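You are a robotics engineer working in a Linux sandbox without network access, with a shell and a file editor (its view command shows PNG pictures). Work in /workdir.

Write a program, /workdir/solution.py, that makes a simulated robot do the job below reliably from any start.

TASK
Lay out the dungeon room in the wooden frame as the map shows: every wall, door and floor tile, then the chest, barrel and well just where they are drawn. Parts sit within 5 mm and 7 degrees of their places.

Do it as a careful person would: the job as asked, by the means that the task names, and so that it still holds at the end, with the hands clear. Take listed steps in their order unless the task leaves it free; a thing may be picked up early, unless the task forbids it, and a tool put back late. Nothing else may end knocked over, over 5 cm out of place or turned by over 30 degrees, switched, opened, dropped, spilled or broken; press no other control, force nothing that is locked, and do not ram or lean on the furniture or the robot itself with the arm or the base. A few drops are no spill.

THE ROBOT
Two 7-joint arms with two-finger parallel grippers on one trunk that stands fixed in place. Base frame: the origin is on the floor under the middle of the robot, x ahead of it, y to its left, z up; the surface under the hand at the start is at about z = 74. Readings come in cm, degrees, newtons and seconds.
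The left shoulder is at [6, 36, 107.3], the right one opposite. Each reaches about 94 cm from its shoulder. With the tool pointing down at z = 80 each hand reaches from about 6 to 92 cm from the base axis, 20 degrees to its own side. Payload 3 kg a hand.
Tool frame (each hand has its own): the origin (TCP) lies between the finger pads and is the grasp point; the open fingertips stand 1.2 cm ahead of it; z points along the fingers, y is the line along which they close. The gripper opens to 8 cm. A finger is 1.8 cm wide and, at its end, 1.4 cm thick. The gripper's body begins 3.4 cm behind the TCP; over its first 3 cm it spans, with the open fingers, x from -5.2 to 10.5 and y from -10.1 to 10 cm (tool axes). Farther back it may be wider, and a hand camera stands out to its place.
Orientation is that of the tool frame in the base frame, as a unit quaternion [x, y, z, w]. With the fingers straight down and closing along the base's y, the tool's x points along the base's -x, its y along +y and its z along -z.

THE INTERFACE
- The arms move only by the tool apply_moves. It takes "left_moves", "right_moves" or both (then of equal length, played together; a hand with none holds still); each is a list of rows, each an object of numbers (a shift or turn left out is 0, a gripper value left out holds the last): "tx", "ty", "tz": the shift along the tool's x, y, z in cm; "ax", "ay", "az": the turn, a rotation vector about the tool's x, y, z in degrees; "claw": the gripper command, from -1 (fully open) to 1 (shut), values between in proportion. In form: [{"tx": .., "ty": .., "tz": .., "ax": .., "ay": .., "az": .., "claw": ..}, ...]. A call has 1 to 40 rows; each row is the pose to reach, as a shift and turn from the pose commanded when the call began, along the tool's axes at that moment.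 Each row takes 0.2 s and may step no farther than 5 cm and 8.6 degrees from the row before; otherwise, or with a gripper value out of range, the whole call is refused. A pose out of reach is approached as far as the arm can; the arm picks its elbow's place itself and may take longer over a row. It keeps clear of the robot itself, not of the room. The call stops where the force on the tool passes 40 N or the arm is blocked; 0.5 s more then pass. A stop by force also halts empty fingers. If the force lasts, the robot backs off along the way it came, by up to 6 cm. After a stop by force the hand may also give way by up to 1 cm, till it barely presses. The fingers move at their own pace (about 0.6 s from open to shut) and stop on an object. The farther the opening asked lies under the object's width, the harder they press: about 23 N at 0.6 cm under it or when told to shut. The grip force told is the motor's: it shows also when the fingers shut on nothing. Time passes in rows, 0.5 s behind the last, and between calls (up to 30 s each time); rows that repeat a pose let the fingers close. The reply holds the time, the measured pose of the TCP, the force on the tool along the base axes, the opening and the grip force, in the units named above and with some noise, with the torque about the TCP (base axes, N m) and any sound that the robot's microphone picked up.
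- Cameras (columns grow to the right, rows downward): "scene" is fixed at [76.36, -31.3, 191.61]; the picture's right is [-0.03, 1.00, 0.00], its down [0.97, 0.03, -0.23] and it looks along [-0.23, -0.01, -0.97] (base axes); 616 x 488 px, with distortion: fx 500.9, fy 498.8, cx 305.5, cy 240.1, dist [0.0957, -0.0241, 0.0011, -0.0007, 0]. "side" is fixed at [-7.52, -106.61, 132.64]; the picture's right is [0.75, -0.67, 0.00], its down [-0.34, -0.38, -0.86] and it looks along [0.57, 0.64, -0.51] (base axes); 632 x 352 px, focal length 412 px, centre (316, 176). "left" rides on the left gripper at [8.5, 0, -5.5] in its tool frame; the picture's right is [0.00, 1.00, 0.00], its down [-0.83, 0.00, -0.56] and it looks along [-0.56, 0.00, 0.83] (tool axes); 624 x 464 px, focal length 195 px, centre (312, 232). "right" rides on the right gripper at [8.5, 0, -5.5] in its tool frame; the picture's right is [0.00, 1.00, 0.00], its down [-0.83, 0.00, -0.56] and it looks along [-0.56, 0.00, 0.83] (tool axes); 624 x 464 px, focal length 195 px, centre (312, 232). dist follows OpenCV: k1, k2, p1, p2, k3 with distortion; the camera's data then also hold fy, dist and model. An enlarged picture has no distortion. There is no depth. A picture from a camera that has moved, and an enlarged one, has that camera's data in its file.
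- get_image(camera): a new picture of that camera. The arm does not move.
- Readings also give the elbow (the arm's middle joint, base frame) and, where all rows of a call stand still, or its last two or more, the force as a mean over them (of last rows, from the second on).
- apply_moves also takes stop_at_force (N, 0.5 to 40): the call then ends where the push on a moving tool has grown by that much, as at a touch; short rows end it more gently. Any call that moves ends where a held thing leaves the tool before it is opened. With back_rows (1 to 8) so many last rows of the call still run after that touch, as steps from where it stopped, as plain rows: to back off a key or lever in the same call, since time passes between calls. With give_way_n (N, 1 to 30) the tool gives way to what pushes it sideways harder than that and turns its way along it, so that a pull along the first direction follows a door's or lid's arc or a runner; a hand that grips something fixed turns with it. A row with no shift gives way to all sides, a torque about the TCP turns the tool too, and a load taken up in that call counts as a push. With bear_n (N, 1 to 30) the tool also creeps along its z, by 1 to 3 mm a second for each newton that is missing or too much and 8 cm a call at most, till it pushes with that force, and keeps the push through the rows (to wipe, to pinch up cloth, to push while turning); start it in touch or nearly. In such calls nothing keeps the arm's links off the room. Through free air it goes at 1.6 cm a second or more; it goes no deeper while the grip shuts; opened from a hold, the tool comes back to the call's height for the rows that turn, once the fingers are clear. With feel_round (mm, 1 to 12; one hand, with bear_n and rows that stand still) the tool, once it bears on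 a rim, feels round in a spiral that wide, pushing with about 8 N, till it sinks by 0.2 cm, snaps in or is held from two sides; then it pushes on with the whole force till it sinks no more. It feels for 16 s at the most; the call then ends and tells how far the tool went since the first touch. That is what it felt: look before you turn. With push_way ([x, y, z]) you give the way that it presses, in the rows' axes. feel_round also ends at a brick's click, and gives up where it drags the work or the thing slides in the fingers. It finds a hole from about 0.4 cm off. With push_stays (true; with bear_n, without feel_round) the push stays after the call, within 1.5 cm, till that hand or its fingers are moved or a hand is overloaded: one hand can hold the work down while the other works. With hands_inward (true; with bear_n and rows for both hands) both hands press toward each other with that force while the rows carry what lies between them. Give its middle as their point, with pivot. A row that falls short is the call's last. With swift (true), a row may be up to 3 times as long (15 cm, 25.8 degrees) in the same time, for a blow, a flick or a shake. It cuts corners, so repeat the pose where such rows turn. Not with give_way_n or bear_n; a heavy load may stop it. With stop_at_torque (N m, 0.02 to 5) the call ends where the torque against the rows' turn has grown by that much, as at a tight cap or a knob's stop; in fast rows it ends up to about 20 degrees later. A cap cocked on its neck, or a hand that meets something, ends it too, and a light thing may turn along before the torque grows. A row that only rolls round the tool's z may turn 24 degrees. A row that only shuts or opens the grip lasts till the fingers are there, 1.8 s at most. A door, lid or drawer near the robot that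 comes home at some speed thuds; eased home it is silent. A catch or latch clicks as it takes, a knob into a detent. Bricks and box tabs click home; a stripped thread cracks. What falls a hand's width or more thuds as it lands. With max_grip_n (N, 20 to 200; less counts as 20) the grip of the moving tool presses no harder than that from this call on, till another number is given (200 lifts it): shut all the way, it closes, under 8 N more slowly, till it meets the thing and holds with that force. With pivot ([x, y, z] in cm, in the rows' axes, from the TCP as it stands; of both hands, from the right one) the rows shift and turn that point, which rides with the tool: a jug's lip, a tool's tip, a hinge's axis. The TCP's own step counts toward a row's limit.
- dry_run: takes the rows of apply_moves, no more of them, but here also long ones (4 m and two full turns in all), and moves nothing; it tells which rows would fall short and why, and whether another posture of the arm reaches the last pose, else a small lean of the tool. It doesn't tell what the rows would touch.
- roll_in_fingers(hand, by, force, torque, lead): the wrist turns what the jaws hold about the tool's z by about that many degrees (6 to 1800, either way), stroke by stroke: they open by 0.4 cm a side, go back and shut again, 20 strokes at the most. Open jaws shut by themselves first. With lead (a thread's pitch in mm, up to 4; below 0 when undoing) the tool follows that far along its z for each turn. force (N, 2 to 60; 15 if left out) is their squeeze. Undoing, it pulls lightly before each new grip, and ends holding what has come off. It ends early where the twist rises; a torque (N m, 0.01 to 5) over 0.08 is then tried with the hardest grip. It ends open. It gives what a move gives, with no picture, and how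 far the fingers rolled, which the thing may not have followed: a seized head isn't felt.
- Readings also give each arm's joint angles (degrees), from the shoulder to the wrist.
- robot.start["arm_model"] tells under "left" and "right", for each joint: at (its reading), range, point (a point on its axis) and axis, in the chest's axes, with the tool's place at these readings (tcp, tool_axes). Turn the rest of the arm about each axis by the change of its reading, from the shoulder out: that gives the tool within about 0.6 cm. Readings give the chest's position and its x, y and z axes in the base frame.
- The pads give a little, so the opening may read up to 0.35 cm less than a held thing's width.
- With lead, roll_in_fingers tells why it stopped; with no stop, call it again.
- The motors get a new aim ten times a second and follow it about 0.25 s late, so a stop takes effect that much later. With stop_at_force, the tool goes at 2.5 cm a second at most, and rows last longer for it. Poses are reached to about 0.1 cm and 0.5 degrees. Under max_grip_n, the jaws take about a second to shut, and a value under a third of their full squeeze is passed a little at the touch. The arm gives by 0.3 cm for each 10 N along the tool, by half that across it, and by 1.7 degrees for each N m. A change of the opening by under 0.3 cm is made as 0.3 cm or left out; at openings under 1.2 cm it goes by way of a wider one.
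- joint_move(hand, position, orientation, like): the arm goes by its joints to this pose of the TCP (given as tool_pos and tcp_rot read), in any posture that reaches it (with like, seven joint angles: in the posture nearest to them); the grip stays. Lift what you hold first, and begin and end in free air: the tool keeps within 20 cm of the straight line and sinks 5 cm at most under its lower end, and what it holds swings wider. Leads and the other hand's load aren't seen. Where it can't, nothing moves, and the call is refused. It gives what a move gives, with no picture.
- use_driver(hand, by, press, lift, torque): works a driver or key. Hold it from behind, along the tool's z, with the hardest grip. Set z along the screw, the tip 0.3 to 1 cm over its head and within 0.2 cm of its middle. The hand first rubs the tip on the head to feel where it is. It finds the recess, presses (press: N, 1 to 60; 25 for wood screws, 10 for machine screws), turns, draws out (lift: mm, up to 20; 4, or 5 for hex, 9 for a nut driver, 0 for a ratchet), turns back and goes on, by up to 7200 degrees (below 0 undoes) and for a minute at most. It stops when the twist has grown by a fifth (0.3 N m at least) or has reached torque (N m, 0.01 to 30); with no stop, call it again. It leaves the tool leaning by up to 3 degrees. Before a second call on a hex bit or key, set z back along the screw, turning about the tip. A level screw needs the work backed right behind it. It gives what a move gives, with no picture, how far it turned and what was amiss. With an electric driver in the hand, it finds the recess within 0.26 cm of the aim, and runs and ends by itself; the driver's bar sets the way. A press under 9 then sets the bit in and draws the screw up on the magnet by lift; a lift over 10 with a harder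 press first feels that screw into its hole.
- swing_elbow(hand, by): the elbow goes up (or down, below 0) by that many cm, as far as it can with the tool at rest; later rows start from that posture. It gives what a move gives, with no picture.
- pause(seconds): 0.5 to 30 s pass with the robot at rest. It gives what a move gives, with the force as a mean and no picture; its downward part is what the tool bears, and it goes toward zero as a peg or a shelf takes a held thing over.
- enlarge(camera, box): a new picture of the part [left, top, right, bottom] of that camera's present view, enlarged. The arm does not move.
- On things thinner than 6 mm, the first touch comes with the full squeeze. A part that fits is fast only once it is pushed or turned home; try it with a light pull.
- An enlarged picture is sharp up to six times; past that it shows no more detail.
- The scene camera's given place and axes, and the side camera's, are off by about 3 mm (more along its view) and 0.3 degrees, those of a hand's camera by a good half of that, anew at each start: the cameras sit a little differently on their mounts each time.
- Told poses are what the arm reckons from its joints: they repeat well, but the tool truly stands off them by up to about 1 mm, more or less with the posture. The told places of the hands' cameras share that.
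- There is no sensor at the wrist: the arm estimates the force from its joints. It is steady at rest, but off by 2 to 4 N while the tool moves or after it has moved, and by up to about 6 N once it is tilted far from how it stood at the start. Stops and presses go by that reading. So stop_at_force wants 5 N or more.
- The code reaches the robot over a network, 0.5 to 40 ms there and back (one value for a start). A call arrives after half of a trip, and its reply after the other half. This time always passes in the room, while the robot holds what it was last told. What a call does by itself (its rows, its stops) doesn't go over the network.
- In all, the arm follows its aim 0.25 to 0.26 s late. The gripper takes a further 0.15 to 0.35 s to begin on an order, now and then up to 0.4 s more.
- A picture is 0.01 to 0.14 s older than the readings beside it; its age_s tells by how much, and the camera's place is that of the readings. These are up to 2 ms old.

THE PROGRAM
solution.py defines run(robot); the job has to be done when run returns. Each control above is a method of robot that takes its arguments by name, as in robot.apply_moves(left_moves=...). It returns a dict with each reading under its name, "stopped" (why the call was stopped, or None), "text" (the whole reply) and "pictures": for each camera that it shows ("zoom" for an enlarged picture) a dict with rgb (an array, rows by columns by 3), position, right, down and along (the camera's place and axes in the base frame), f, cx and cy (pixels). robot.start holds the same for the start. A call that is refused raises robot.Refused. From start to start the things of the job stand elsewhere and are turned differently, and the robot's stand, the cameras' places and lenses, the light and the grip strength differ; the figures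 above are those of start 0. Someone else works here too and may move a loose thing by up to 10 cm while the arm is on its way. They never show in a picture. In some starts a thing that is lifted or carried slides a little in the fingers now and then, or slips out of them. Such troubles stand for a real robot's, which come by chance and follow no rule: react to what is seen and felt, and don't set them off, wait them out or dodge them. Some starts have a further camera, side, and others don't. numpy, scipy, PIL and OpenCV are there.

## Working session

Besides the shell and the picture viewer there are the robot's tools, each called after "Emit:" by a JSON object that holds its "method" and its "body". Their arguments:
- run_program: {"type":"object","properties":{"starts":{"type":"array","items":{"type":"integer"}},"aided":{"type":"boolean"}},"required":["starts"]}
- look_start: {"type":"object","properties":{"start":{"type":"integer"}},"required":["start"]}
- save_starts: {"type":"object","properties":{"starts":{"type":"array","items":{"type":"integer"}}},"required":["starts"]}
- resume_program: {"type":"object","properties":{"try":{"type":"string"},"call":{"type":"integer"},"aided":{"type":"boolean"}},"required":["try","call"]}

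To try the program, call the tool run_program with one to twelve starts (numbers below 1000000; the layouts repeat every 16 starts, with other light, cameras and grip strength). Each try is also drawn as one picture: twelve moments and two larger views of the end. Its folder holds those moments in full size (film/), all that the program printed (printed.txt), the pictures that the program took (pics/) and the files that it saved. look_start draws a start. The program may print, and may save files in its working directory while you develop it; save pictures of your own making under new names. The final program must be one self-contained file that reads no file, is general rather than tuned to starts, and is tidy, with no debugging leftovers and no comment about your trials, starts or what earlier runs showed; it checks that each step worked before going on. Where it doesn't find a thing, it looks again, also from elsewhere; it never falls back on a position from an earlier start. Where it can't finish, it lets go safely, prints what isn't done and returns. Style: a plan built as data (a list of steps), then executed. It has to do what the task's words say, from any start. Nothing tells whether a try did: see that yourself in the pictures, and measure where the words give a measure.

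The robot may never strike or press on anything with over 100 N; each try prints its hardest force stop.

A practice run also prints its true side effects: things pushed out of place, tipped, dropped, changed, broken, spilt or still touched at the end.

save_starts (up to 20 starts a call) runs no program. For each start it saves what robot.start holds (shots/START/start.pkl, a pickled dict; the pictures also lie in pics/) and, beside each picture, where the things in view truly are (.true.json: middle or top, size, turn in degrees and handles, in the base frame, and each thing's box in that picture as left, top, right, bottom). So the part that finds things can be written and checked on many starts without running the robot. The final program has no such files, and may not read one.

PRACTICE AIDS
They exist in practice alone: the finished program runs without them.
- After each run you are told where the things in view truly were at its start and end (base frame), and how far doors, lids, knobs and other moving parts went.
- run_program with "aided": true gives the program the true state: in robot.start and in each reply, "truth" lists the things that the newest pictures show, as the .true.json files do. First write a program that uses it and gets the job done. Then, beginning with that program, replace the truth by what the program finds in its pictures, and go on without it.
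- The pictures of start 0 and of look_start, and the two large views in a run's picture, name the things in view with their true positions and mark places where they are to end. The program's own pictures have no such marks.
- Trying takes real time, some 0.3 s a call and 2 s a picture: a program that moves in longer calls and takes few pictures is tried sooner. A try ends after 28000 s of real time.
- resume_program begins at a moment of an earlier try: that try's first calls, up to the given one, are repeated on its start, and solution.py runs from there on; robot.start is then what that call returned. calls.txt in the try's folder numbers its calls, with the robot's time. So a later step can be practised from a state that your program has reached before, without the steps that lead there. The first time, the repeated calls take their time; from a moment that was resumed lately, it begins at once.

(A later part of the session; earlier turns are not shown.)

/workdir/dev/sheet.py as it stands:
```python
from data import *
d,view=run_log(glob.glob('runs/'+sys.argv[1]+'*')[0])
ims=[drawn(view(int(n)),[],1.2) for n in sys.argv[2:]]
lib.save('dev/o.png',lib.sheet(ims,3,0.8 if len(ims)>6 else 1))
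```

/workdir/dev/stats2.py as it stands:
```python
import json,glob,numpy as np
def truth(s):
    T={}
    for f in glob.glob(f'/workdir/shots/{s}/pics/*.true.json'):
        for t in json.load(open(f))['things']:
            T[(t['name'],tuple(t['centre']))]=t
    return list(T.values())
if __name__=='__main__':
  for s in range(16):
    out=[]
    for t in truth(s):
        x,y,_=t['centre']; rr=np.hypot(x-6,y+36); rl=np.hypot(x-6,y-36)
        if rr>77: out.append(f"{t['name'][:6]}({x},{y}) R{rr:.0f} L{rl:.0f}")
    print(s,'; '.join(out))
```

```bash
cd /workdir && cat src/l_job.py src/j_plan.py src/g_skin.py
```

```text
# ---------------------------------------------------------------------------- executing the plan

class Job:
    """Always does the first step of the plan that is not done; a step may come undone again."""

    def __init__(self, worker, plan):
        self.worker, self.scene, self.plan = worker, worker.scene, plan
        self.lays = [step for step in plan if isinstance(step, Lay)]
        self.pieces = {}            # for each Lay, the piece that was put there
        self.doubts = []            # places that have to be inspected
        self.tried, self.finished = set(), set()
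        self.attempts = Counter()   # for each step, while so many pieces are laid
        self.actions = {Recover: self.recover, Survey: self.survey, Tidy: self.tidy, Lay: self.lay,
                        Push: self.push, KeepInReach: self.keep_in_reach, Check: self.check}

    def is_done(self, step):
        match step:
            case Recover():
                return not (self.worker.hold or self.doubts)
            case Survey():
                return not self.wanted() - self.stock()
            case Tidy():
                return not self.scene.astray()
            case Lay():
                return self.pieces.get(step) in self.scene.laid
            case Push(lay):
                return self.is_done(lay) and self.pieces[lay].is_at(self.goal(lay), 0.36, 0.3, 5)
        return step in self.finished

    def undone(self):
        return [step for step in self.plan if not self.is_done(step)]

    def goal(self, lay):
        return self.scene.in_frame(lay.place)

    def wanted(self):
        return Counter(lay.kind for lay in self.lays if not self.is_done(lay))

    def stock(self):
        return Counter(piece.kind for piece in self.scene.loose)

    def execute(self):
        while undone := self.undone():
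            step = undone[0]
            self.tried.add(step)
            self.attempts[step, len(self.scene.laid)] += 1
            if self.attempts[step, len(self.scene.laid)] > step.patience:
                raise Stuck(f"{step} failed too often")
            try:
                self.actions[type(step)](step)
            except (Trouble, self.worker.arm.robot.Refused) as trouble:
                print(f"{step}: {trouble}")
                if getattr(trouble, "place", None) is not None:
                    self.doubts.append(trouble.place)
            self.accept()

    def accept(self):
        """Count the pieces as laid that are seen to lie where a step has tried to put them."""
        for lay in self.lays:
            bounds = (FINGER_ROOM + 1, 0.3, 15) if Push(lay) in self.plan else IN_PLACE
            for piece in self.scene.loose:
                if (lay in self.tried and not self.is_done(lay) and piece.kind == lay.kind
                        and piece.is_at(self.goal(lay), *bounds)):
                    self.scene.loose.remove(piece)
                    self.scene.laid.append(piece)
                    self.pieces = {other: own for other, own in self.pieces.items() if own is not piece}
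                    self.pieces[lay] = piece

    def recover(self, _):
        if self.worker.hold:
            return self.worker.lay_down()
        self.worker.rise()
        place = self.doubts[0]
        self.doubts = [other for other in self.doubts if length((other - place)[:2]) > 6]
        self.worker.inspect(place)

    def survey(self, step):
        """Look over the whole mat, and again at what is unclear; inspect what may be missing."""
        worker, scene = self.worker, self.scene
        views = worker.look_over_mat((0, 6, -6)[(self.attempts[step, len(scene.laid)] - 1) % 3])
        for side in (1, -1, 0):
            scene.recognise(views)
            missing, surplus = self.wanted() - self.stock(), self.stock() - self.wanted()
            unclear = [piece for piece in scene.loose if piece.kind is None or piece.doubtful
                       or (side < 0 and missing and piece.kind in surplus)]
            if not side or not (unclear or missing):
                break
            views += filter(None, [worker.look_at_faces(piece, side) for piece in unclear])
        if missing:
            strangers = joined(sorted((piece for piece in scene.loose if piece.kind == kind),
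                                      key=attrgetter("match"))[:count] for kind, count in surplus.items())
            scene.loose = [piece for piece in scene.loose if piece not in strangers]
            scene.lost = [Body(FORMS[kind], np.eye(4), kind) for kind in missing.elements()]
            self.doubts += [piece.place for piece in strangers or [scene.frame]]

    def tidy(self, _):
        self.worker.set_aside(max(self.scene.astray(), key=attrgetter("bottom")))

    def lay(self, step):
        worker = self.worker
        pieces = [piece for piece in self.scene.loose if piece.kind == step.kind]
        move = worker.planner.best_move(pieces, ways_in(step, self.scene))
        if move is None:
            worker.set_aside(max(pieces, key=lambda piece: worker.arm.leeway(hand_pose(piece.place))))
        elif move.blockers:
            worker.set_aside(move.blockers[0])
        else:
            worker.carry_out(move)

    def push(self, step):
        self.worker.push(self.pieces[step.lay], self.goal(step.lay))

    def keep_in_reach(self, step):
        finished = Scene(self.scene.frame.pose, self.scene.board.pose)
        finished.laid = [Body(FORMS[lay.kind], self.goal(lay)) for lay in self.lays if lay.kind not in PROPS]
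        planner = Planner(finished, self.worker.arm)
        prop = next(piece for piece in self.scene.loose if piece.kind == step.kind)
        if planner.best_move([prop], planner.ways_aside(prop)):
            self.finished.add(step)
        else:
            self.worker.set_aside(prop)

    def check(self, step):
        for prop in [piece for piece in self.scene.laid if piece.kind in PROPS]:
            self.scene.lose(prop)
        self.worker.inspect(self.scene.frame.place)
        self.accept()
        if self.undone() == [step]:
            self.finished.add(step)


def run(robot):
    arm, job = Arm(robot, "right"), None
    try:
        other = Arm(robot, "left")
        other.move(hand_pose((32, min(other.pose[1, 3], 20), 112)), hand_pose((30, 34, 112)))
        eye = Eye(robot, arm)
        scene, drawing = orient(arm, eye)
        job = Job(Worker(arm, eye, scene), build_plan(drawing))
        job.execute()
        print("The room is laid out.")
    except (Stuck, robot.Refused) as reason:
        print(f"Stopped: {reason}. Not done:", "; ".join(map(str, job.undone())) if job else "everything")
    with suppress(Trouble, robot.Refused):
        if job and job.worker.hold:
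            job.worker.put_down_here()
    arm.move(at_height(arm.pose, max(arm.pose[2, 3], TABLE_ABOUT + 16)), hand_pose((45, -36, 102)))


# ---------------------------------------------------------------------------- the plan

PITCH = TILE - 0.02         # tiles are laid edge to edge about the middle of the frame
FINGER_ROOM = 2.2           # the last floor tile is set down this far out, then pushed home
IN_PLACE = (0.38, 0.3, 5.5)  # how far off its place a piece may seem: sideways, upward, turned


class Step:
    patience = 10               # how often it is tried before the job is given up


@dataclass(frozen=True)
class Recover(Step):
    """Empty the hand and look closely wherever something went wrong."""
    patience = 30

    def __str__(self):
        return "recovering"


@dataclass(frozen=True)
class Survey(Step):
    """Find the pieces on the mat."""
    patience = 4

    def __str__(self):
        return "finding the pieces"


@dataclass(frozen=True)
class Tidy(Step):
    """Stand the pieces that have fallen on the mat again."""

    def __str__(self):
        return "picking up what fell"


@dataclass(frozen=True)
class KeepInReach(Step):
    """Move a prop if the finished walls would stand in the way of taking it."""
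    kind: str

    def __str__(self):
        return f"keeping the {self.kind} in reach"


@dataclass(frozen=True)
class Lay(Step):
    """Put a piece of this kind at (x, y, z, yaw) of the frame."""
    kind: str
    place: tuple
    outward: tuple = (0, 0)     # from where a tile comes up against those before it
    aside: tuple = (0.0, 0.0)   # how far off its place it is set down, to be pushed from there

    def __str__(self):
        return f"the {self.kind} at ({self.place[0]:.1f}, {self.place[1]:.1f})"


@dataclass(frozen=True)
class Push(Step):
    """Slide a floor tile home if it lies off its place."""
    lay: Lay

    def __str__(self):
        return f"pushing {self.lay} home"


@dataclass(frozen=True)
class Check(Step):
    """Look the finished room over."""

    def __str__(self):
        return "the last check"


def tile_at(drawing, row, column, aside=(0.0, 0.0)):
    """The step that lays the tile of one cell."""
    middle = np.array([row, column]) - (CELLS - 1) / 2
    border = np.where(np.abs(middle) > CELLS / 2 - 1, np.sign(middle), 0)
    door = (row, column) in drawing.doors
    facing = np.degrees(np.arctan2(border[1], border[0]))
    if border.all():
        kind, yaw = "door corner" if door else "corner", facing - 135
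    elif border.any():
        kind, yaw = "door" if door else "wall", facing - 90
    else:
        kind, yaw = "grate" if (row, column) in drawing.grates else "flagstone", 0.0
    return Lay(kind, (*middle * PITCH, 0.0, yaw), tuple(np.sign(middle)), aside)


def build_plan(drawing):
    """Floor first, while the fingers still fit beside it; then sides, corners and props."""
    floor = [(2, 2), (2, 1), (1, 2), (1, 1, (0.0, -FINGER_ROOM))]
    sides = [(3, 1), (3, 2), (2, 0), (1, 0), (2, 3), (1, 3), (0, 1), (0, 2)]
    corner_cells = [(3, 0), (3, 3), (0, 0), (0, 3)]
    return [Recover(), Survey(), Tidy(),
            *joined((lay, Push(lay)) for lay in (tile_at(drawing, *cell) for cell in floor)),
            *(KeepInReach(kind) for kind in PROPS),
            *(tile_at(drawing, *cell) for cell in sides + corner_cells),
            *(Lay(kind, (x, y, PAVING, yaw)) for kind in PROPS for x, y, yaw in [drawing.props[kind]]),
            Check()]


def ways_in(step, scene):
    """The ways to bring a piece into the frame: from outside, low, and against its neighbours."""
    def out(pose, offset):
        return shifted(*scene.frame.pose[:3, :2] @ offset) @ pose

    def tipped(pose, rise, angle):
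        return raised(pose, rise) @ about((0, -HALF, 0), shifted(turn=(angle, 0, 0)))

    form, outward = FORMS[step.kind], np.array(step.outward, float)
    offsets = [(2.0, 2.0), (0.45, 2.0), (2.0, 0.45)] if form in (STRAIGHT, CORNER) else []
    ways = []
    for turn in range(0, 360, form.period or 90):
        place = out(scene.in_frame(step.place), step.aside) @ upright(yaw=turn)
        if form is STRAIGHT:
            # Tipped inward, its floor meets the tiles inside while its wall still clears the rim.
            ends = [(tipped(place, 0.5, max(angle, 5)), tipped(place, 0, angle), angle / 4)
                    for angle in (0, 2.5, 5, 8)]
        else:
            # A corner skims the rim, so that its floor pushes its neighbours instead of landing on them.
            ends = [(raised(place, RIM + 0.07 if form is CORNER else 0.35), place, 0.0)]
        for (low, last, cost), offset in itertools.product(
                ends, offsets + [(0.45, 0.45), (0.45, 0.0), (0.0, 0.45), (0.0, 0.0)]):
            far = out(at_height(low, place[2, 3] + RIM + HEADROOM + 0.1), outward * offset)
            near = out(low, outward * np.minimum(offset, 0.45))
            inner = carried(near, form.probes + 0.3 * np.sign(form.probes) * (1, 1, 0))
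            if all(piece.gap_to(inner) > -0.12 for piece in scene.laid):
                ways.append(Way([far, near, low, last], cost + (4 - sum(offset)) / 5 + 2 * offset.count(0),
                                out(np.eye(4), outward)[:3, 3], place[2, 3]))
    return ways


# ---------------------------------------------------------------------------- following a piece

def first_hits(piece, origin, rays):
    """Where rays from one point first meet the piece, in its own axes; nan where they miss."""
    origin, rays = carried(inverse(piece.pose), origin), rays @ piece.pose[:3, :3]
    nearest = np.full(len(rays), np.nan)
    for planes in piece.form.planes:
        slopes = rays @ planes[:, :3].T
        reach = -(planes[:, :3] @ origin + planes[:, 3]) / np.where(slopes == 0, 1e-9, slopes)
        entry = np.where(slopes < 0, reach, -np.inf).max(1)
        leave = np.where(slopes >= 0, reach, np.inf).min(1)
        nearest = np.fmin(nearest, np.where(entry < leave, entry, np.nan))
    return origin + nearest[:, None] * rays


class Skin:
    """The look of a piece, from a picture in which its pose is known, to find it again by."""

    COARSE, FINE = 0.14, 0.05       # the sizes of the detail that is compared
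    ALIKE = 0.2
    # The motions to try, in the hand's axes, and which part of them seldom happens.
    IN_FINGERS = lattice(spaced(-1.4, 1.4, 0.2), [0], spaced(-0.8, 1.8, 0.2),
                         [0], spaced(-30, 30, 3), [0]), 0
    LET_GO = lattice(spaced(-0.6, 0.6, 0.2), spaced(-0.6, 0.6, 0.2), spaced(-0.4, 0.8, 0.4),
                     [0], [0], spaced(-8, 8, 4)), 2

    def __init__(self, view, piece):
        self.scale = view.scale(piece.place)
        mask = cv2.erode(view.cover(piece.solids), disc(0.08 * self.scale)) * view.clear
        pixels = np.argwhere(mask > 0)[:, ::-1].astype(float)
        pixels = np.random.default_rng(0).permutation(pixels)[:2500]
        points = first_hits(piece, view.place, view.rays(pixels))
        looks = [sample(self.features(view, piece, size), pixels) for size in (self.COARSE, self.FINE)]
        valid = np.isfinite(np.hstack([points, *looks])).all(1)
        self.points = points[valid]
        self.looks = {self.COARSE: looks[0][valid], self.FINE: looks[1][valid]}

    @staticmethod
    def features(view, piece, size):
        """Local contrast and colour, which change little with the light; nan behind the hand."""
        red, green, blue = view.logs
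        sigma = size * view.scale(piece.place)
        grey = (red + green + blue) / 3
        layers = [grey - blurred(grey, 2.5 * sigma + 3), 0.6 * (red - green), 0.6 * (blue - green)]
        features = blurred(np.dstack(layers), sigma)
        features[view.clear == 0] = np.nan
        return features

    def find(self, view, piece, motions, seldom):
        """The piece's pose among these motions in the hand's axes, and how alike it looks there."""
        def posed(motion):
            return view.hand @ shifted(*motion[:3], motion[3:]) @ inverse(view.hand) @ piece.pose

        def errors(poses, size, count):
            points = np.array([carried(pose, self.points[:count]) for pose in poses])
            return sample(features[size], view.project(points), np.nan) - self.looks[size][:count]

        def unlikeness(poses, size, count):
            squares = np.minimum((errors(poses, size, count) ** 2).sum(-1) / spreads[size], 3.0)
            return np.nan_to_num(squares, nan=1.2).mean(-1)

        def refined(motion, free):
            steps = np.diag([0.03, 0.03, 0.03, 0.5, 0.5, 0.5])[free]
            for size, count in [(self.COARSE, 800)] * 6 + [(self.FINE, 2500)] * 6:
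                probes = np.vstack([np.zeros(6), steps, -steps])
                here, *around = errors([posed(motion + probe) for probe in probes], size, count)
                slopes = np.subtract(*np.split(np.array(around), 2)) / 2
                valid = np.isfinite(slopes.sum(0) + here).all(-1)
                weights = 1 / np.sqrt(1 + 4 * (here[valid] ** 2).sum(-1, keepdims=True) / spreads[size])
                slopes = (slopes[:, valid] * weights).reshape(len(steps), -1)
                normal = slopes @ slopes.T
                change = np.linalg.solve(normal + (1e-3 * normal.trace() + 1e-9) * np.eye(len(steps)),
                                         slopes @ (here[valid] * weights).ravel())
                motion = motion - np.clip(change, -6, 6) @ steps
            return motion

        spreads = {size: looks[:, 0].var() + 1e-3 for size, looks in self.looks.items()}
        features = {size: self.features(view, piece, size) for size in self.looks}
        rough = unlikeness([posed(motion) for motion in motions], self.COARSE, 300)
        free, usual = np.ptp(motions, axis=0) > 0, np.abs(motions[:, seldom]) < 1e-6
        found = [refined(motion, free & (np.arange(6) != seldom))
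                 for motion in (np.zeros(6), motions[usual][rough[usual].argmin()])]
        found += [refined(motion, free) for motion in motions[np.argsort(rough)[:2]]]
        scores = unlikeness([posed(motion) for motion in found], self.FINE, 2500)
        best = np.argmin(scores + [0.01 * length(motion[:3]) + 0.25 * min(abs(motion[seldom]), 0.4)
                                   for motion in found])
        return posed(found[best]), 1 - scores[best] / 1.5
```

```bash
cd /workdir && python dev/sheet.py 023_start42 35 36 37 38 39 40 45 47 134
```

```text
(no output)
```

View /workdir/dev/o.png

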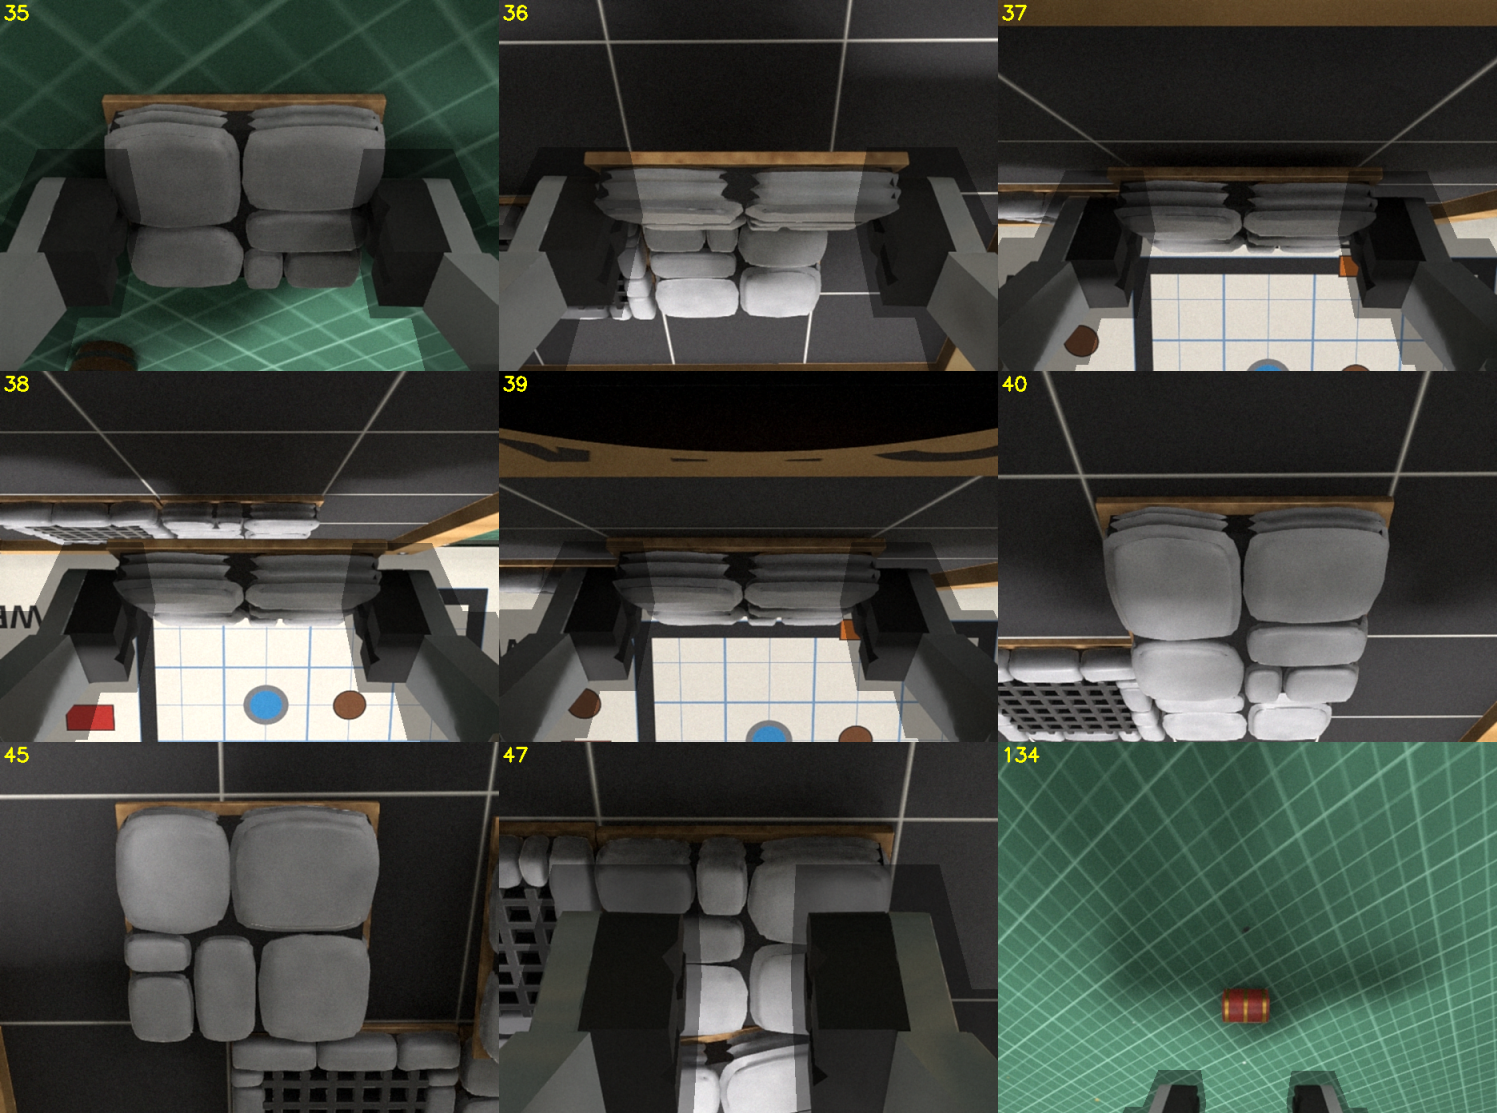

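```bash
cd /workdir && cat dev/data.py | head -60; cat dev/t33.py; python dev/sheet.py 023_start42 40 44 63 96 101 102 111 113 133
```

```text
import sys,glob,pickle,types
sys.path.insert(0,'/workdir/dev')
import numpy as np
np.set_printoptions(suppress=True,linewidth=200)
import lib
from stats2 import truth
src=''.join(open(f).read() for f in sorted(glob.glob('/workdir/src/*.py')))
open('/workdir/dev/core.py','w').write(src)
from core import *
def load(path):
    d=pickle.load(open(path+'/log.pkl','rb'))
    eye=types.SimpleNamespace(mount=d['mount'],correction=d['correction'])
    V={}
    for l in d['log']: V.setdefault(l['tag'],[]).append(View(l['pic'],eye,l['opening']))
    return d,V
RUNS={int(p.split('start')[-1]):p for p in sorted(glob.glob('/workdir/runs/00[56]_*'))}
KIND={'flagstone tile':'flagstone','iron grate tile':'grate','straight wall tile':'wall','door wall tile':'door','blind corner tile':'corner','double door corner tile':'door corner'}
def run_log(path):
    d=pickle.load(open(path+'/log.pkl','rb'))
    eye=types.SimpleNamespace(mount=d['mount'],correction=d['correction'])
    pics={l['n']:l for l in d['log'] if l['tag']=='view'}
    def view(n):
        p=dict(pics[n]['pic']); p['rgb']=cv2.imdecode(p['rgb'],1); v=View(p,eye,pics[n]['opening']); v.n=n; return v
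    return d,view
def drawn(v,bodies=(),gain=1.3,cols=((255,255,0),(255,0,255),(0,255,255))):
    im=(v.rgb*gain*(.6+.4*v.clear[...,None])).clip(0,255).astype(np.uint8)
    for k,b in enumerate(bodies): cv2.drawContours(im,cv2.findContours(v.cover(b.solids),1,1)[0],-1,cols[k%len(cols)],1)
    cv2.putText(im,str(getattr(v,'n','')),(4,24),0,.8,(255,255,0),2)
    return im
def B(kind,pose): return Body(FORMS[kind],pose,kind)
from data import *
d,view=run_log(glob.glob('runs/'+sys.argv[1]+'*')[0])
revs=[l for l in d['log'] if l['tag']=='revise' and length(l['place']-d['frame'][:3,3])<14]
ims=[]; LUT=cv2.applyColorMap(np.arange(256,dtype=np.uint8)[:,None],cv2.COLORMAP_JET)[:,0,::-1]
for l in revs[:int(sys.argv[2])]:
    sc=Scene(d['frame'],d['board']); sc.laid=[B(*p) for p in l['laid']]; sc.loose=[B(*p) for p in l['loose']]
    r=Relief(sc.table)
    for n in l['views']: r.add([view(n+k) for k in range(4)])
    loc=carried(inverse(d['frame']),r.points)
    im=np.zeros((600,600,3),np.uint8)
    for p in loc[np.argsort(loc[:,2])]:
        if p[2]<2.5:
            c=LUT[int(np.clip(p[2]/2*255,0,255))]
            cv2.circle(im,(int(300-p[1]*25),int(300-p[0]*25)),3,c.tolist(),-1)
    ims.append(im)
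    print(l['views'],len(loc))
    for p in sc.laid:
        q=carried(inverse(p.pose),r.points); m=(abs(q[:,:2]).max(1)<2.3)&(q[:,2]<2.5)
        for b in p.form.blocks[1:]: m&=gaps_to_boxes(q,b[None])>0.5
        q=q[m]
        print('  ',p.kind.ljust(12),carried(inverse(d['frame']),p.place).round(1),len(q),np.percentile(q[:,2],(10,25,50,75,90)).round(2) if len(q) else '', round(r.seen_through(p)/len(p.form.faces[0]),3))
lib.save('dev/o.png',np.hstack(ims))
```

View /workdir/dev/o.png

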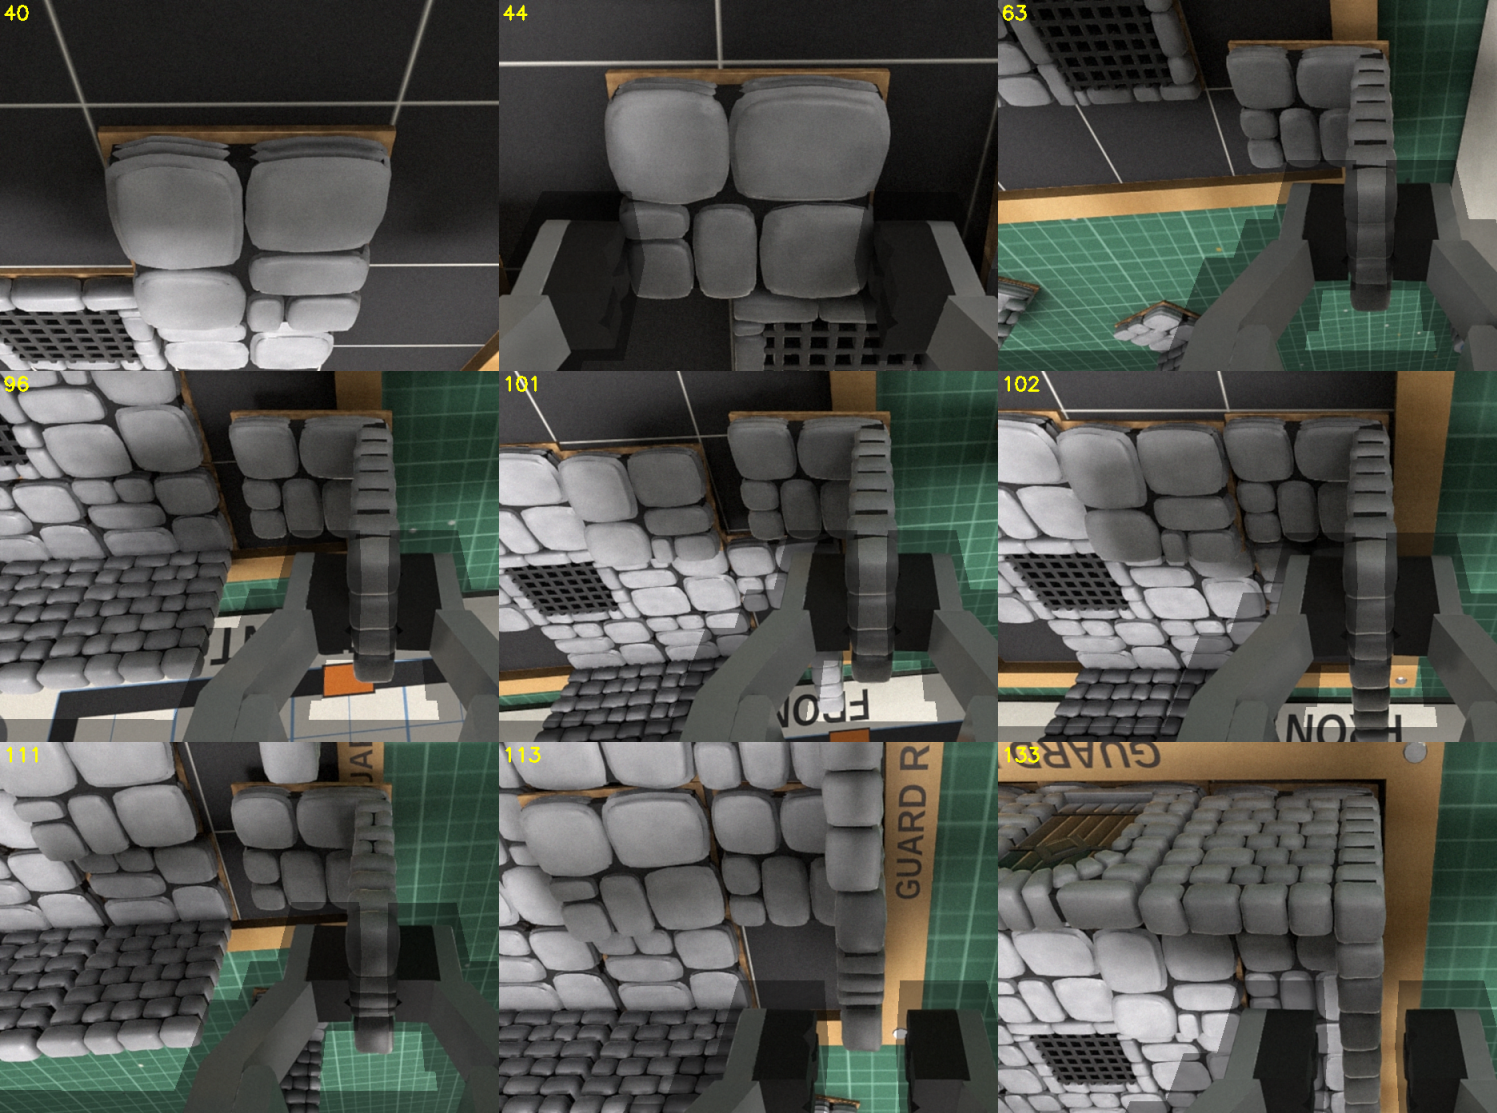

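```bash
cd /workdir && python dev/t33.py 023_start42 3 && cat src/h_scene.py src/g_stereo.py
```

```text
[142, 146, 150] 18047
   flagstone    [ 2.6  2.7 -0. ] 292 [0.81 0.94 1.11 1.27 1.61] 0.0
   grate        [ 2.6 -2.6 -0. ] 812 [0.78 0.92 1.09 1.16 1.21] 0.0
   flagstone    [-2.3  2.7  0.1] 235 [1.02 1.35 1.58 1.77 1.87] 0.0
   flagstone    [-2.5 -2.6 -0. ] 453 [0.81 0.95 1.07 1.15 1.25] 0.0
   wall         [ 7.5 -2.7 -0. ] 400 [0.76 0.85 1.05 1.13 1.25] 0.001
   wall         [7.6 2.6 0. ] 396 [0.74 0.86 1.04 1.13 1.21] 0.0
   door         [ 2.6 -7.6 -0. ] 439 [0.74 0.84 1.04 1.15 1.35] 0.0
   wall         [-2.5 -7.6 -0. ] 449 [0.74 0.84 1.07 1.14 1.33] 0.0
   wall         [ 2.7  7.6 -0. ] 311 [0.74 0.85 1.01 1.14 1.23] 0.0
   wall         [-2.7  7.6 -0. ] 336 [0.82 0.98 1.11 1.27 1.47] 0.0
   wall         [-7.6 -2.6 -0. ] 403 [0.78 0.84 0.98 1.12 1.2 ] 0.0
   door         [-7.7  2.5 -0. ] 217 [0.7  0.8  0.91 1.03 1.2 ] 0.0
   corner       [ 7.7 -7.6 -0. ] 198 [0.65 0.74 0.86 1.08 1.16] 0.0
   door corner  [ 7.6  7.7 -0. ] 305 [0.71 0.86 1.07 1.16 1.28] 0.0
   corner       [-7.6 -7.6 -0. ] 355 [0.78 0.85 1.05 1.12 1.22] 0.0
   corner       [-7.5  7.6 -0. ] 216 [0.78 0.85 1.   1.14 1.27] 0.0
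   chest        [2.6 2.6 0.9] 412 [-0.05  0.17  0.38  1.78  2.07] 0.0
[160, 164, 168] 16895
   flagstone    [ 2.6  2.7 -0. ] 338 [0.69 0.82 0.97 1.41 2.29] 0.0
   grate        [ 2.6 -2.6 -0. ] 703 [0.75 0.84 0.95 1.1  1.15] 0.0
   flagstone    [-2.3  2.7  0.1] 245 [1.1  1.3  1.5  1.65 1.79] 0.0
   flagstone    [-2.5 -2.6 -0. ] 200 [0.7  0.79 0.95 1.6  2.38] 0.0
   wall         [ 7.5 -2.7 -0. ] 325 [0.67 0.77 0.87 1.09 1.22] 0.0
   wall         [7.6 2.6 0. ] 360 [0.59 0.72 0.81 0.96 1.21] 0.0
   door         [ 2.6 -7.6 -0. ] 335 [0.75 0.82 0.9  1.01 1.24] 0.0
   wall         [-2.5 -7.6 -0. ] 328 [0.73 0.81 0.9  1.01 1.17] 0.0
   wall         [ 2.7  7.6 -0. ] 370 [0.58 0.75 0.88 1.11 1.19] 0.0
   wall         [-2.7  7.6 -0. ] 297 [0.4  0.58 0.75 0.9  1.02] 0.0
   wall         [-7.6 -2.6 -0. ] 302 [0.54 0.64 0.81 0.92 1.07] 0.0
   door         [-7.7  2.5 -0. ] 207 [0.62 0.74 0.88 1.02 1.17] 0.0
   corner       [ 7.7 -7.6 -0. ] 284 [0.67 0.79 0.9  1.11 1.32] 0.0
   door corner  [ 7.6  7.7 -0. ] 309 [0.62 0.73 0.86 1.07 1.25] 0.0
   corner       [-7.6 -7.6 -0. ] 262 [0.62 0.78 0.89 0.98 1.13] 0.0
   corner       [-7.5  7.6 -0. ] 193 [0.61 0.73 0.86 1.03 1.18] 0.0


# ---------------------------------------------------------------------------- the scene

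class Scene:
    """What stands where, and what the hand would touch there."""

    def __init__(self, frame, board):
        self.frame, self.board = Body(FRAME, frame, "frame"), Body(MAP, board, "map")
        self.loose, self.laid, self.lost = [], [], []

    @property
    def table(self):
        return self.frame.place[2] - FRAME_FLOOR

    @property
    def bodies(self):
        return [self.frame, self.board, *self.laid, *self.loose]

    def in_frame(self, place):
        return self.frame.pose @ upright(*place)

    def on_mat(self, piece):
        return abs(piece.bottom - self.table) < 0.02 and any(
            rest[2, :3] @ piece.pose[2, :3] > 0.9999 for rest in piece.form.rests)

    def astray(self):
        """The loose pieces that do not stand upright on the mat."""
        return [piece for piece in self.loose if tilt_of(piece.pose) > 1 or not self.on_mat(piece)]

    def lose(self, piece):
        """Note that the piece is somewhere about its pose, but no longer known to be there."""
        for pieces in (self.loose, self.laid, self.lost):
            if piece in pieces:
                pieces.remove(piece)
        if piece.kind:
            self.lost.append(piece)

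    def known(self, view, others=()):
        """1 where the view would show the mat if no loose piece but the others lay there."""
        bodies = [self.frame, self.board, *self.laid, *others]
        hidden = cv2.dilate(view.cover(joined(body.solids for body in bodies)), disc(2))
        return view.clear * view.over_mat * (1 - hidden)

    def recognise(self, views):
        """Find the pieces that stand on the mat anew."""
        astray = self.astray()
        masked = [(view, self.known(view, astray)) for view in views]
        found = recognise(masked, Hull(masked, MAT_LOW, MAT_HIGH, self.table))
        self.loose, self.lost = astray + found, []
        for piece in found:
            showing = [view for view in views if view.shows(piece.place)]
            piece.match = self.fit(piece, showing, (0.25, 0.15))
            piece.kind = kind_of(piece, showing, self.besides(piece) + self.laid + [self.board])

    def settled(self, piece):
        """The piece's pose, put exactly on the mat if it very nearly rests there."""
        pose = piece.pose
        if not piece.form.period:
            pose = pose @ upright(yaw=np.degrees(np.arctan2(-pose[2, 0], pose[2, 1])))
        rest = max(piece.form.rests, key=lambda rest: rest[2, :3] @ pose[2, :3])
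        level = Body(piece.form, upright(yaw=yaw_of(pose @ inverse(rest))) @ rest)
        level.pose = shifted(*(piece.middle - level.middle)[:2], self.table - level.bottom) @ level.pose
        fits = (tilt_of(pose @ inverse(rest)) < (7 if piece.kind not in PROPS else 20)
                and abs(level.middle[2] - piece.middle[2]) < 0.35
                and self.frame.gap_to(carried(level.pose, piece.form.probes)) > 0)
        return level.pose if fits else pose

    def best_guess(self, piece, relief, place):
        """How well the relief near the place shows a lost piece, and in which pose."""
        views = [(view, self.known(view, self.loose)) for view in relief.views]
        blank = [np.zeros(view.solid.shape, np.uint8) for view in relief.views]
        merits = [(-np.inf, None)]
        for guess, heap in relief.guesses(piece, self.bodies, place):
            guess.pose = self.settled(guess)
            if self.on_mat(guess):
                fit_piece(guess, views, (0.4, 0.2))
            merits.append((relief.merit(guess, heap, self.bodies) - 0.06 * len(piece.form.faces[0])
                           + explained(guess, views, blank) / GRAIN ** 2 / len(views), guess))
        return max(merits, key=first_item)

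    def level_under(self, point):
        column = point - np.outer(np.arange(0, point[2] - self.table, 0.02), UP)
        solid = np.min([body.gaps_to(column) for body in self.bodies], 0) < 0
        return column[solid, 2].max(initial=self.table)

    def colours(self, prop, views, place=None):
        others = [body for body in self.bodies if body is not prop]
        return Colours(prop, views, others, prop.place if place is None else place)

    def search_by_colour(self, prop, views, place):
        """How well the views show a lost prop near the place, and in which pose."""
        colours = self.colours(prop, views, place)
        guesses = joined(colours.guesses(spot, self.level_under(spot))
                         for spot in colours.spots(place, self.table))
        resting = sorted(((overlap + 0.015 * (tilt_of(pose) < 1) + 0.06 * prop.is_at(pose, 0.6, 0.3, 12), pose)
                          for overlap, pose in map(colours.fitted, guesses)), key=first_item)[-3:]
        leaning = [colours.fitted(pose, ANY_WAY) for _, pose in resting]
        return max(resting + [(overlap - 0.1, pose) for overlap, pose in leaning],
                   key=first_item, default=(0, None))

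    def found(self, piece, pose):
        piece.pose, piece.inspected = pose, True
        self.lost.remove(piece)
        self.loose.append(piece)

    def revise(self, relief, place):
        """Give up the poses that the relief contradicts, and find the lost pieces in it."""
        for piece in self.laid + self.loose:
            if length(piece.place - place) < 20 and relief.contradicts(piece):
                self.lose(piece)
        while props := [prop for prop in self.lost if prop.kind in PROPS]:
            overlap, pose, prop = max(((*self.search_by_colour(prop, relief.views, place), prop)
                                       for prop in props), key=first_item)
            if overlap < Colours.ALIKE:
                break
            self.found(prop, pose)
        while stones := [piece for piece in self.lost if piece.form not in (CHEST, BARREL)]:
            merit, guess, piece = max(((*self.best_guess(piece, relief, place), piece)
                                       for piece in stones), key=first_item)
            if merit < 0:
                break
            guess.pose = relief.right_way_up(guess)
            if tilt_of(guess.pose) < 1:
                piece.kind = kind_of(guess, relief.views, self.bodies[1:]) or piece.kind
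            self.found(piece, guess.pose)

    def besides(self, piece):
        return [other for other in self.loose if other is not piece]

    def fit(self, piece, views, reaches):
        usable = [(view, self.known(view, self.besides(piece))) for view in views]
        return fit_piece(piece, usable, reaches)

    def surprise(self, view, place):
        """A spot near the place where the view does not show what is thought to be there, or None."""
        scale = view.scale(place)
        expected = view.cover(joined(piece.solids for piece in self.loose))
        extra = (view.solid > 0.5) & (cv2.dilate(expected, disc(0.5 * scale)) == 0)
        missing = (view.solid < 0.5) & (cv2.erode(expected, disc(0.4 * scale)) > 0)
        wrong = np.uint8((extra | missing) & (self.known(view) > 0))
        for blob in blobs(cv2.morphologyEx(wrong, cv2.MORPH_OPEN, disc(0.2 * scale)), 20):
            spot = view.on_level(np.argwhere(blob).mean(0)[::-1], self.table + 1)
            if length(spot - place) < 20 and blob.sum() > 0.8 * view.scale(spot) ** 2:
                return spot
        return None

    def blockers(self, bodies, margin=0.0, ignore=None):
        """The loose pieces that any of the bodies touches; None if one touches something fixed.

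        A positive margin asks for that much room at least; a negative one forgives that much.
        """
        def room(usual):
            return max(usual, margin) if margin > 0 else usual + margin

        fixed = [(self.board, 0.5), (self.frame, 0.1)] + [(piece, 0.2) for piece in self.laid]
        for body in bodies:
            if body.edges[:, 2].min() < self.table + room(0.12):
                return None
            if any(body.touches(other, room(usual)) for other, usual in fixed):
                return None
        return [piece for piece in self.besides(ignore)
                if any(body.touches(piece, room(0.35)) for body in bodies)]

    def free_spots(self, piece, arm):
        """Places on the mat with room for the hand around them, the best first."""
        spots = np.array([arm.around(radius, bearing, self.table) for radius, bearing
                          in lattice(spaced(33, 70, 3), spaced(-60, 60, 4))])
        spots = spots[(spots[:, 0] > MAT_LOW[0] + 10) & (spots[:, 1] > MAT_LOW[1] + 14)
                      & (spots[:, 1] < MAT_HIGH[1] - 14)]
        bodies = [self.frame, self.board, *self.besides(piece)]
        room = np.array([min(body.gap_to(spot[None] + UP) for body in bodies) for spot in spots])
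        merit = np.minimum(room, 11.0) - 0.08 * length(spots - piece.place)
        merit[(room < 5) | (length(spots - piece.place) < 5)] = -np.inf
        return spots[spread_out(spots, merit, 8, 3)]


class Terrain:
    """The height of everything on the table, as a map in which all things are a little wider."""

    LOW, HIGH, STEP, COARSE = np.array([0.0, -120.0]), np.array([114.0, 48.0]), 0.25, 6
    NEIGHBOURS = [(1, 0), (0, 1), (1, 1), (1, -1), (2, 1), (1, 2), (2, -1), (1, -2)]

    def __init__(self, bodies, floor):
        self.heights = np.full(((self.HIGH - self.LOW) / self.STEP).astype(int), floor, np.float32)
        points = np.vstack([carried(body.pose, body.form.shell) for body in bodies])
        np.maximum.at(self.heights, self.cells(points), points[:, 2].astype(np.float32))
        self.heights = cv2.dilate(self.heights, disc(0.75 / self.STEP))

    def cells(self, points):
        cells = np.round((points[:, :2] - self.LOW) / self.STEP).astype(int)
        return tuple(np.clip(cells, 0, np.subtract(self.heights.shape, 1)).T)

    def room_under(self, points):
        return (points[:, 2] - self.heights[self.cells(points)]).min()

    def track(self, ends, level, hand_over, arm):
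        """A smooth line over the table between two points, around what rises above the level.

        What travels is about a tile wide at the bottom, and a hand wide from hand_over up.
        """
        step = self.STEP * self.COARSE
        coarse = self.heights[::self.COARSE, ::self.COARSE]
        climb = np.maximum(cv2.dilate(coarse, disc(3)), cv2.dilate(coarse, disc(7)) - hand_over) - level
        places = self.LOW + step * lattice(*map(np.arange, coarse.shape))
        radii = length(places - arm.shoulder[:2])
        costs = (1 + 0.8 * np.maximum(climb.ravel(), 0) + np.maximum(np.abs(radii - 51) - 21, 0)
                 + 3 * np.maximum(MAT_LOW[0] + 8 - places[:, 0], 0))
        nodes = np.arange(coarse.size).reshape(coarse.shape)[:-2, 2:-2].ravel()
        onward = nodes + np.dot(self.NEIGHBOURS, (coarse.shape[1], 1))[:, None]
        weights = length(self.NEIGHBOURS)[:, None] * (costs[nodes] + costs[onward])
        graph = coo_matrix((weights.ravel(), (np.tile(nodes, len(onward)), onward.ravel())),
                           (coarse.size,) * 2)
        first, last = (length(places - end[:2]).argmin() for end in ends)
        before = dijkstra(graph, False, last, return_predecessors=True)[1]
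        chain = [first]
        while before[chain[-1]] >= 0:
            chain.append(before[chain[-1]])
        line = np.vstack([ends[0][:2], places[chain[1:-1]], ends[1][:2]])
        line[1:-1] = (line[:-2] + 2 * line[1:-1] + line[2:]) / 4
        return line


# ---------------------------------------------------------------------------- finding a lost piece

def grain(view):
    """The picture's fine texture at an even contrast; nan behind the hand."""
    grey = view.logs.mean(0)
    detail = grey - blurred(grey, 3.0)
    return np.where(view.clear > 0, detail / np.sqrt(blurred(detail ** 2, 3.0) + 0.02 ** 2), np.nan)


def heights_seen(views, table):
    """For each pixel of the first view, the height at which the others show the same; else nan."""
    first, *others = views
    grains = [grain(view) for view in views]
    quad = np.float32(lattice((0, first.size[0]), (0, first.size[1] / 2)))
    levels = table + np.arange(-0.45, 9.5, 0.15)
    costs = []
    for level in levels:
        unlike = []
        for view, texture in zip(others, grains[1:]):
            warp = cv2.getPerspectiveTransform(quad, np.float32(view.project(first.on_level(quad, level))))
            warped = cv2.warpPerspective(texture, warp, tuple(first.size.tolist()), borderValue=np.nan,
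                                         flags=cv2.INTER_LINEAR | cv2.WARP_INVERSE_MAP)
            unlike.append(blurred(np.fmin((warped - grains[0]) ** 2, 2.0), 2.2)[::2, ::2])
        costs.append(sum(unlike) - np.max(unlike, axis=0))       # one view may be blocked
    costs = np.array(costs)
    best = costs[1:-1].argmin(0) + 1
    below, least, above = (np.take_along_axis(costs, best[None] + k, 0)[0] for k in (-1, 0, 1))
    rival = np.where(np.abs(np.arange(len(levels))[:, None, None] - best) > 4, costs, np.inf).min(0)
    heights = levels[best] + 0.075 * (below - above) / np.maximum(below - 2 * least + above, 1e-6)
    sure = (least < 0.6) & (least < 0.62 * rival - 0.02) & (least <= np.minimum(below, above))
    return np.where(sure, heights, np.nan).astype(np.float32)


FACING = 0.6     # points are matched to faces that are near them and turned to the camera


@lru_cache
def face_tree(form):
    points, normals = form.faces
    return KDTree(np.hstack([points, FACING * normals]))


class Relief:
    """What sets of pictures from nearby places show: points on things, and free space before them."""

    def __init__(self, table):
        self.table, self.views, self.heights = table, [], []
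        self.points, self.sights = np.empty((0, 3)), np.empty((0, 3))

    def add(self, views):
        view, heights = views[0], heights_seen(views, self.table)
        heights[((view.evidence < 0) & (view.clear > 0))[::2, ::2]] = self.table
        self.views.append(view)
        self.heights.append(heights)
        high = (heights > self.table + 0.35).astype(np.uint8)
        pixels = np.argwhere(high & (cv2.boxFilter(high, -1, (3, 3), normalize=False) > 4))
        points = view.on_level(2.0 * pixels[:, ::-1], heights[tuple(pixels.T)][:, None])
        points = np.vstack([self.points, points[length(points - view.place) < 38]])
        sights = np.vstack([self.sights, unit(view.place - points[len(self.points):])])
        keep = np.unique(np.round(points / GRAIN), axis=0, return_index=True)[1]
        self.points, self.sights = points[keep], sights[keep]

    def heaps(self, size, bodies, place, count):
        """The densest heaps of points near the place that lie on none of the bodies."""
        free = length((self.points - place)[:, :2]) < 24
        for body in bodies:
            free &= body.gaps_to(self.points) > (1.5 if body.form is MAP else 0.35)
        free = np.flatnonzero(free)
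        for _ in range(count):
            if len(free) < 20:
                break
            points = self.points[free]
            crowds = KDTree(points).query_ball_point(points[::3], 1.5, return_length=True)
            middle = points[3 * crowds.argmax()]
            for _ in range(3):
                inside = length((points - middle)[:, :2]) < size
                middle = np.percentile(points[inside], (3, 97), axis=0).mean(0)
            yield free[inside]
            free = free[~inside]

    def seen_through(self, body):
        """How many points of the body's surface lie where the views show free space."""
        points, normals = body.form.faces
        points = carried(body.pose, points - 0.35 * normals)
        through = [sample(heights, view.project(points) / 2, np.nan) < points[:, 2] - 0.45
                   for view, heights in zip(self.views, self.heights)]
        return np.any(through, axis=0).sum()

    def contradicts(self, body):
        return self.seen_through(body) > 0.08 * len(body.form.faces[0])

    def aligned(self, body, chosen, reaches):
        """The body moved so that its surface lies on the chosen points."""
        points, normals = body.form.faces
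        tree, pose = face_tree(body.form), body.pose
        for reach in reaches:
            local = carried(inverse(pose), self.points[chosen])
            nearest = tree.query(np.hstack([local, FACING * self.sights[chosen] @ pose[:3, :3]]))[1]
            offsets = local - points[nearest]
            weights = 1 / (1 + (length(offsets) / reach) ** 2)
            rows, sides = [], []
            for weight, normal in [(1.0, normals[nearest])] + [(0.25, axis) for axis in np.eye(3)]:
                normal = weight * weights[:, None] * normal
                rows.append(np.hstack([normal, np.cross(local, normal)]))
                sides.append((offsets * normal).sum(1))
            step = np.linalg.lstsq(np.vstack(rows), np.concatenate(sides), rcond=1e-3)[0]
            pose = pose @ shifted(*step[:3], np.degrees(step[3:]))
        return Body(body.form, pose, body.kind)

    def merit(self, body, chosen, others):
        """The number of chosen points that the body accounts for, less what speaks against it."""
        fits = np.exp(-(body.form.gaps(carried(inverse(body.pose), self.points[chosen])) / 0.2) ** 2)
        inner = carried(body.pose, body.form.probes)
        sunk = (inner[:, 2] < self.table) | np.any([other.gaps_to(inner) < 0 for other in others], 0)
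        return fits.sum() - self.seen_through(body) - sunk.mean() * len(body.form.faces[0])

    def guesses(self, piece, others, place):
        """Poses, any way up, in which the piece accounts for a heap; each with that heap."""
        rough = []
        for heap in self.heaps(0.8 * piece.form.reach + 0.7, others, place, 3):
            low, high = np.percentile(self.points[heap], (3, 97), axis=0)
            for rest, yaw in itertools.product(piece.form.rests, range(0, 360, 30)):
                guess = Body(piece.form, upright(yaw=yaw) @ rest, piece.kind)
                shift = (low + high - guess.edges.min(0) - guess.edges.max(0)) / 2
                guess.pose = shifted(*shift[:2], high[2] - guess.edges[:, 2].max()) @ guess.pose
                guess = self.aligned(guess, heap[::len(heap) // 200 + 1], (2, 2, 1, 1, 0.5, 0.5))
                rough.append((self.merit(guess, heap, others), guess, heap))
        return [(self.aligned(guess, heap, [0.5] * 4 + [0.25] * 8), heap)
                for _, guess, heap in sorted(rough, key=first_item)[-12:]]

    def right_way_up(self, piece):
        """The piece's pose, turned over if it is much alike at both ends and the colours say so."""
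        if piece.form not in (FLAT, WELL):
            return piece.pose
        top, votes = piece.form.bounds[1, 2], 0.1 * piece.pose[2, 2]
        for view, (z, side) in itertools.product(self.views, ((top - 0.1, 1), (0.0, -1))):
            patch = carried(piece.pose, lattice(spaced(-0.4, 0.4, 0.2), spaced(-0.4, 0.4, 0.2), [z]))
            pixels = view.project(patch)
            facing = side * unit(view.place - patch[0]) @ piece.pose[:3, 2]
            if facing > 0.3 and sample(view.clear, pixels).min() > 0.9:
                warmth = np.median(sample(view.logs[0] - view.logs[2], pixels))
                water_or_stone = warmth < (-0.45 if piece.form is WELL else 0.3)
                votes += side * facing * (1 if water_or_stone else -1)
        return piece.pose if votes > 0 else piece.pose @ about((0, 0, top / 2), shifted(turn=(180, 0, 0)))
```

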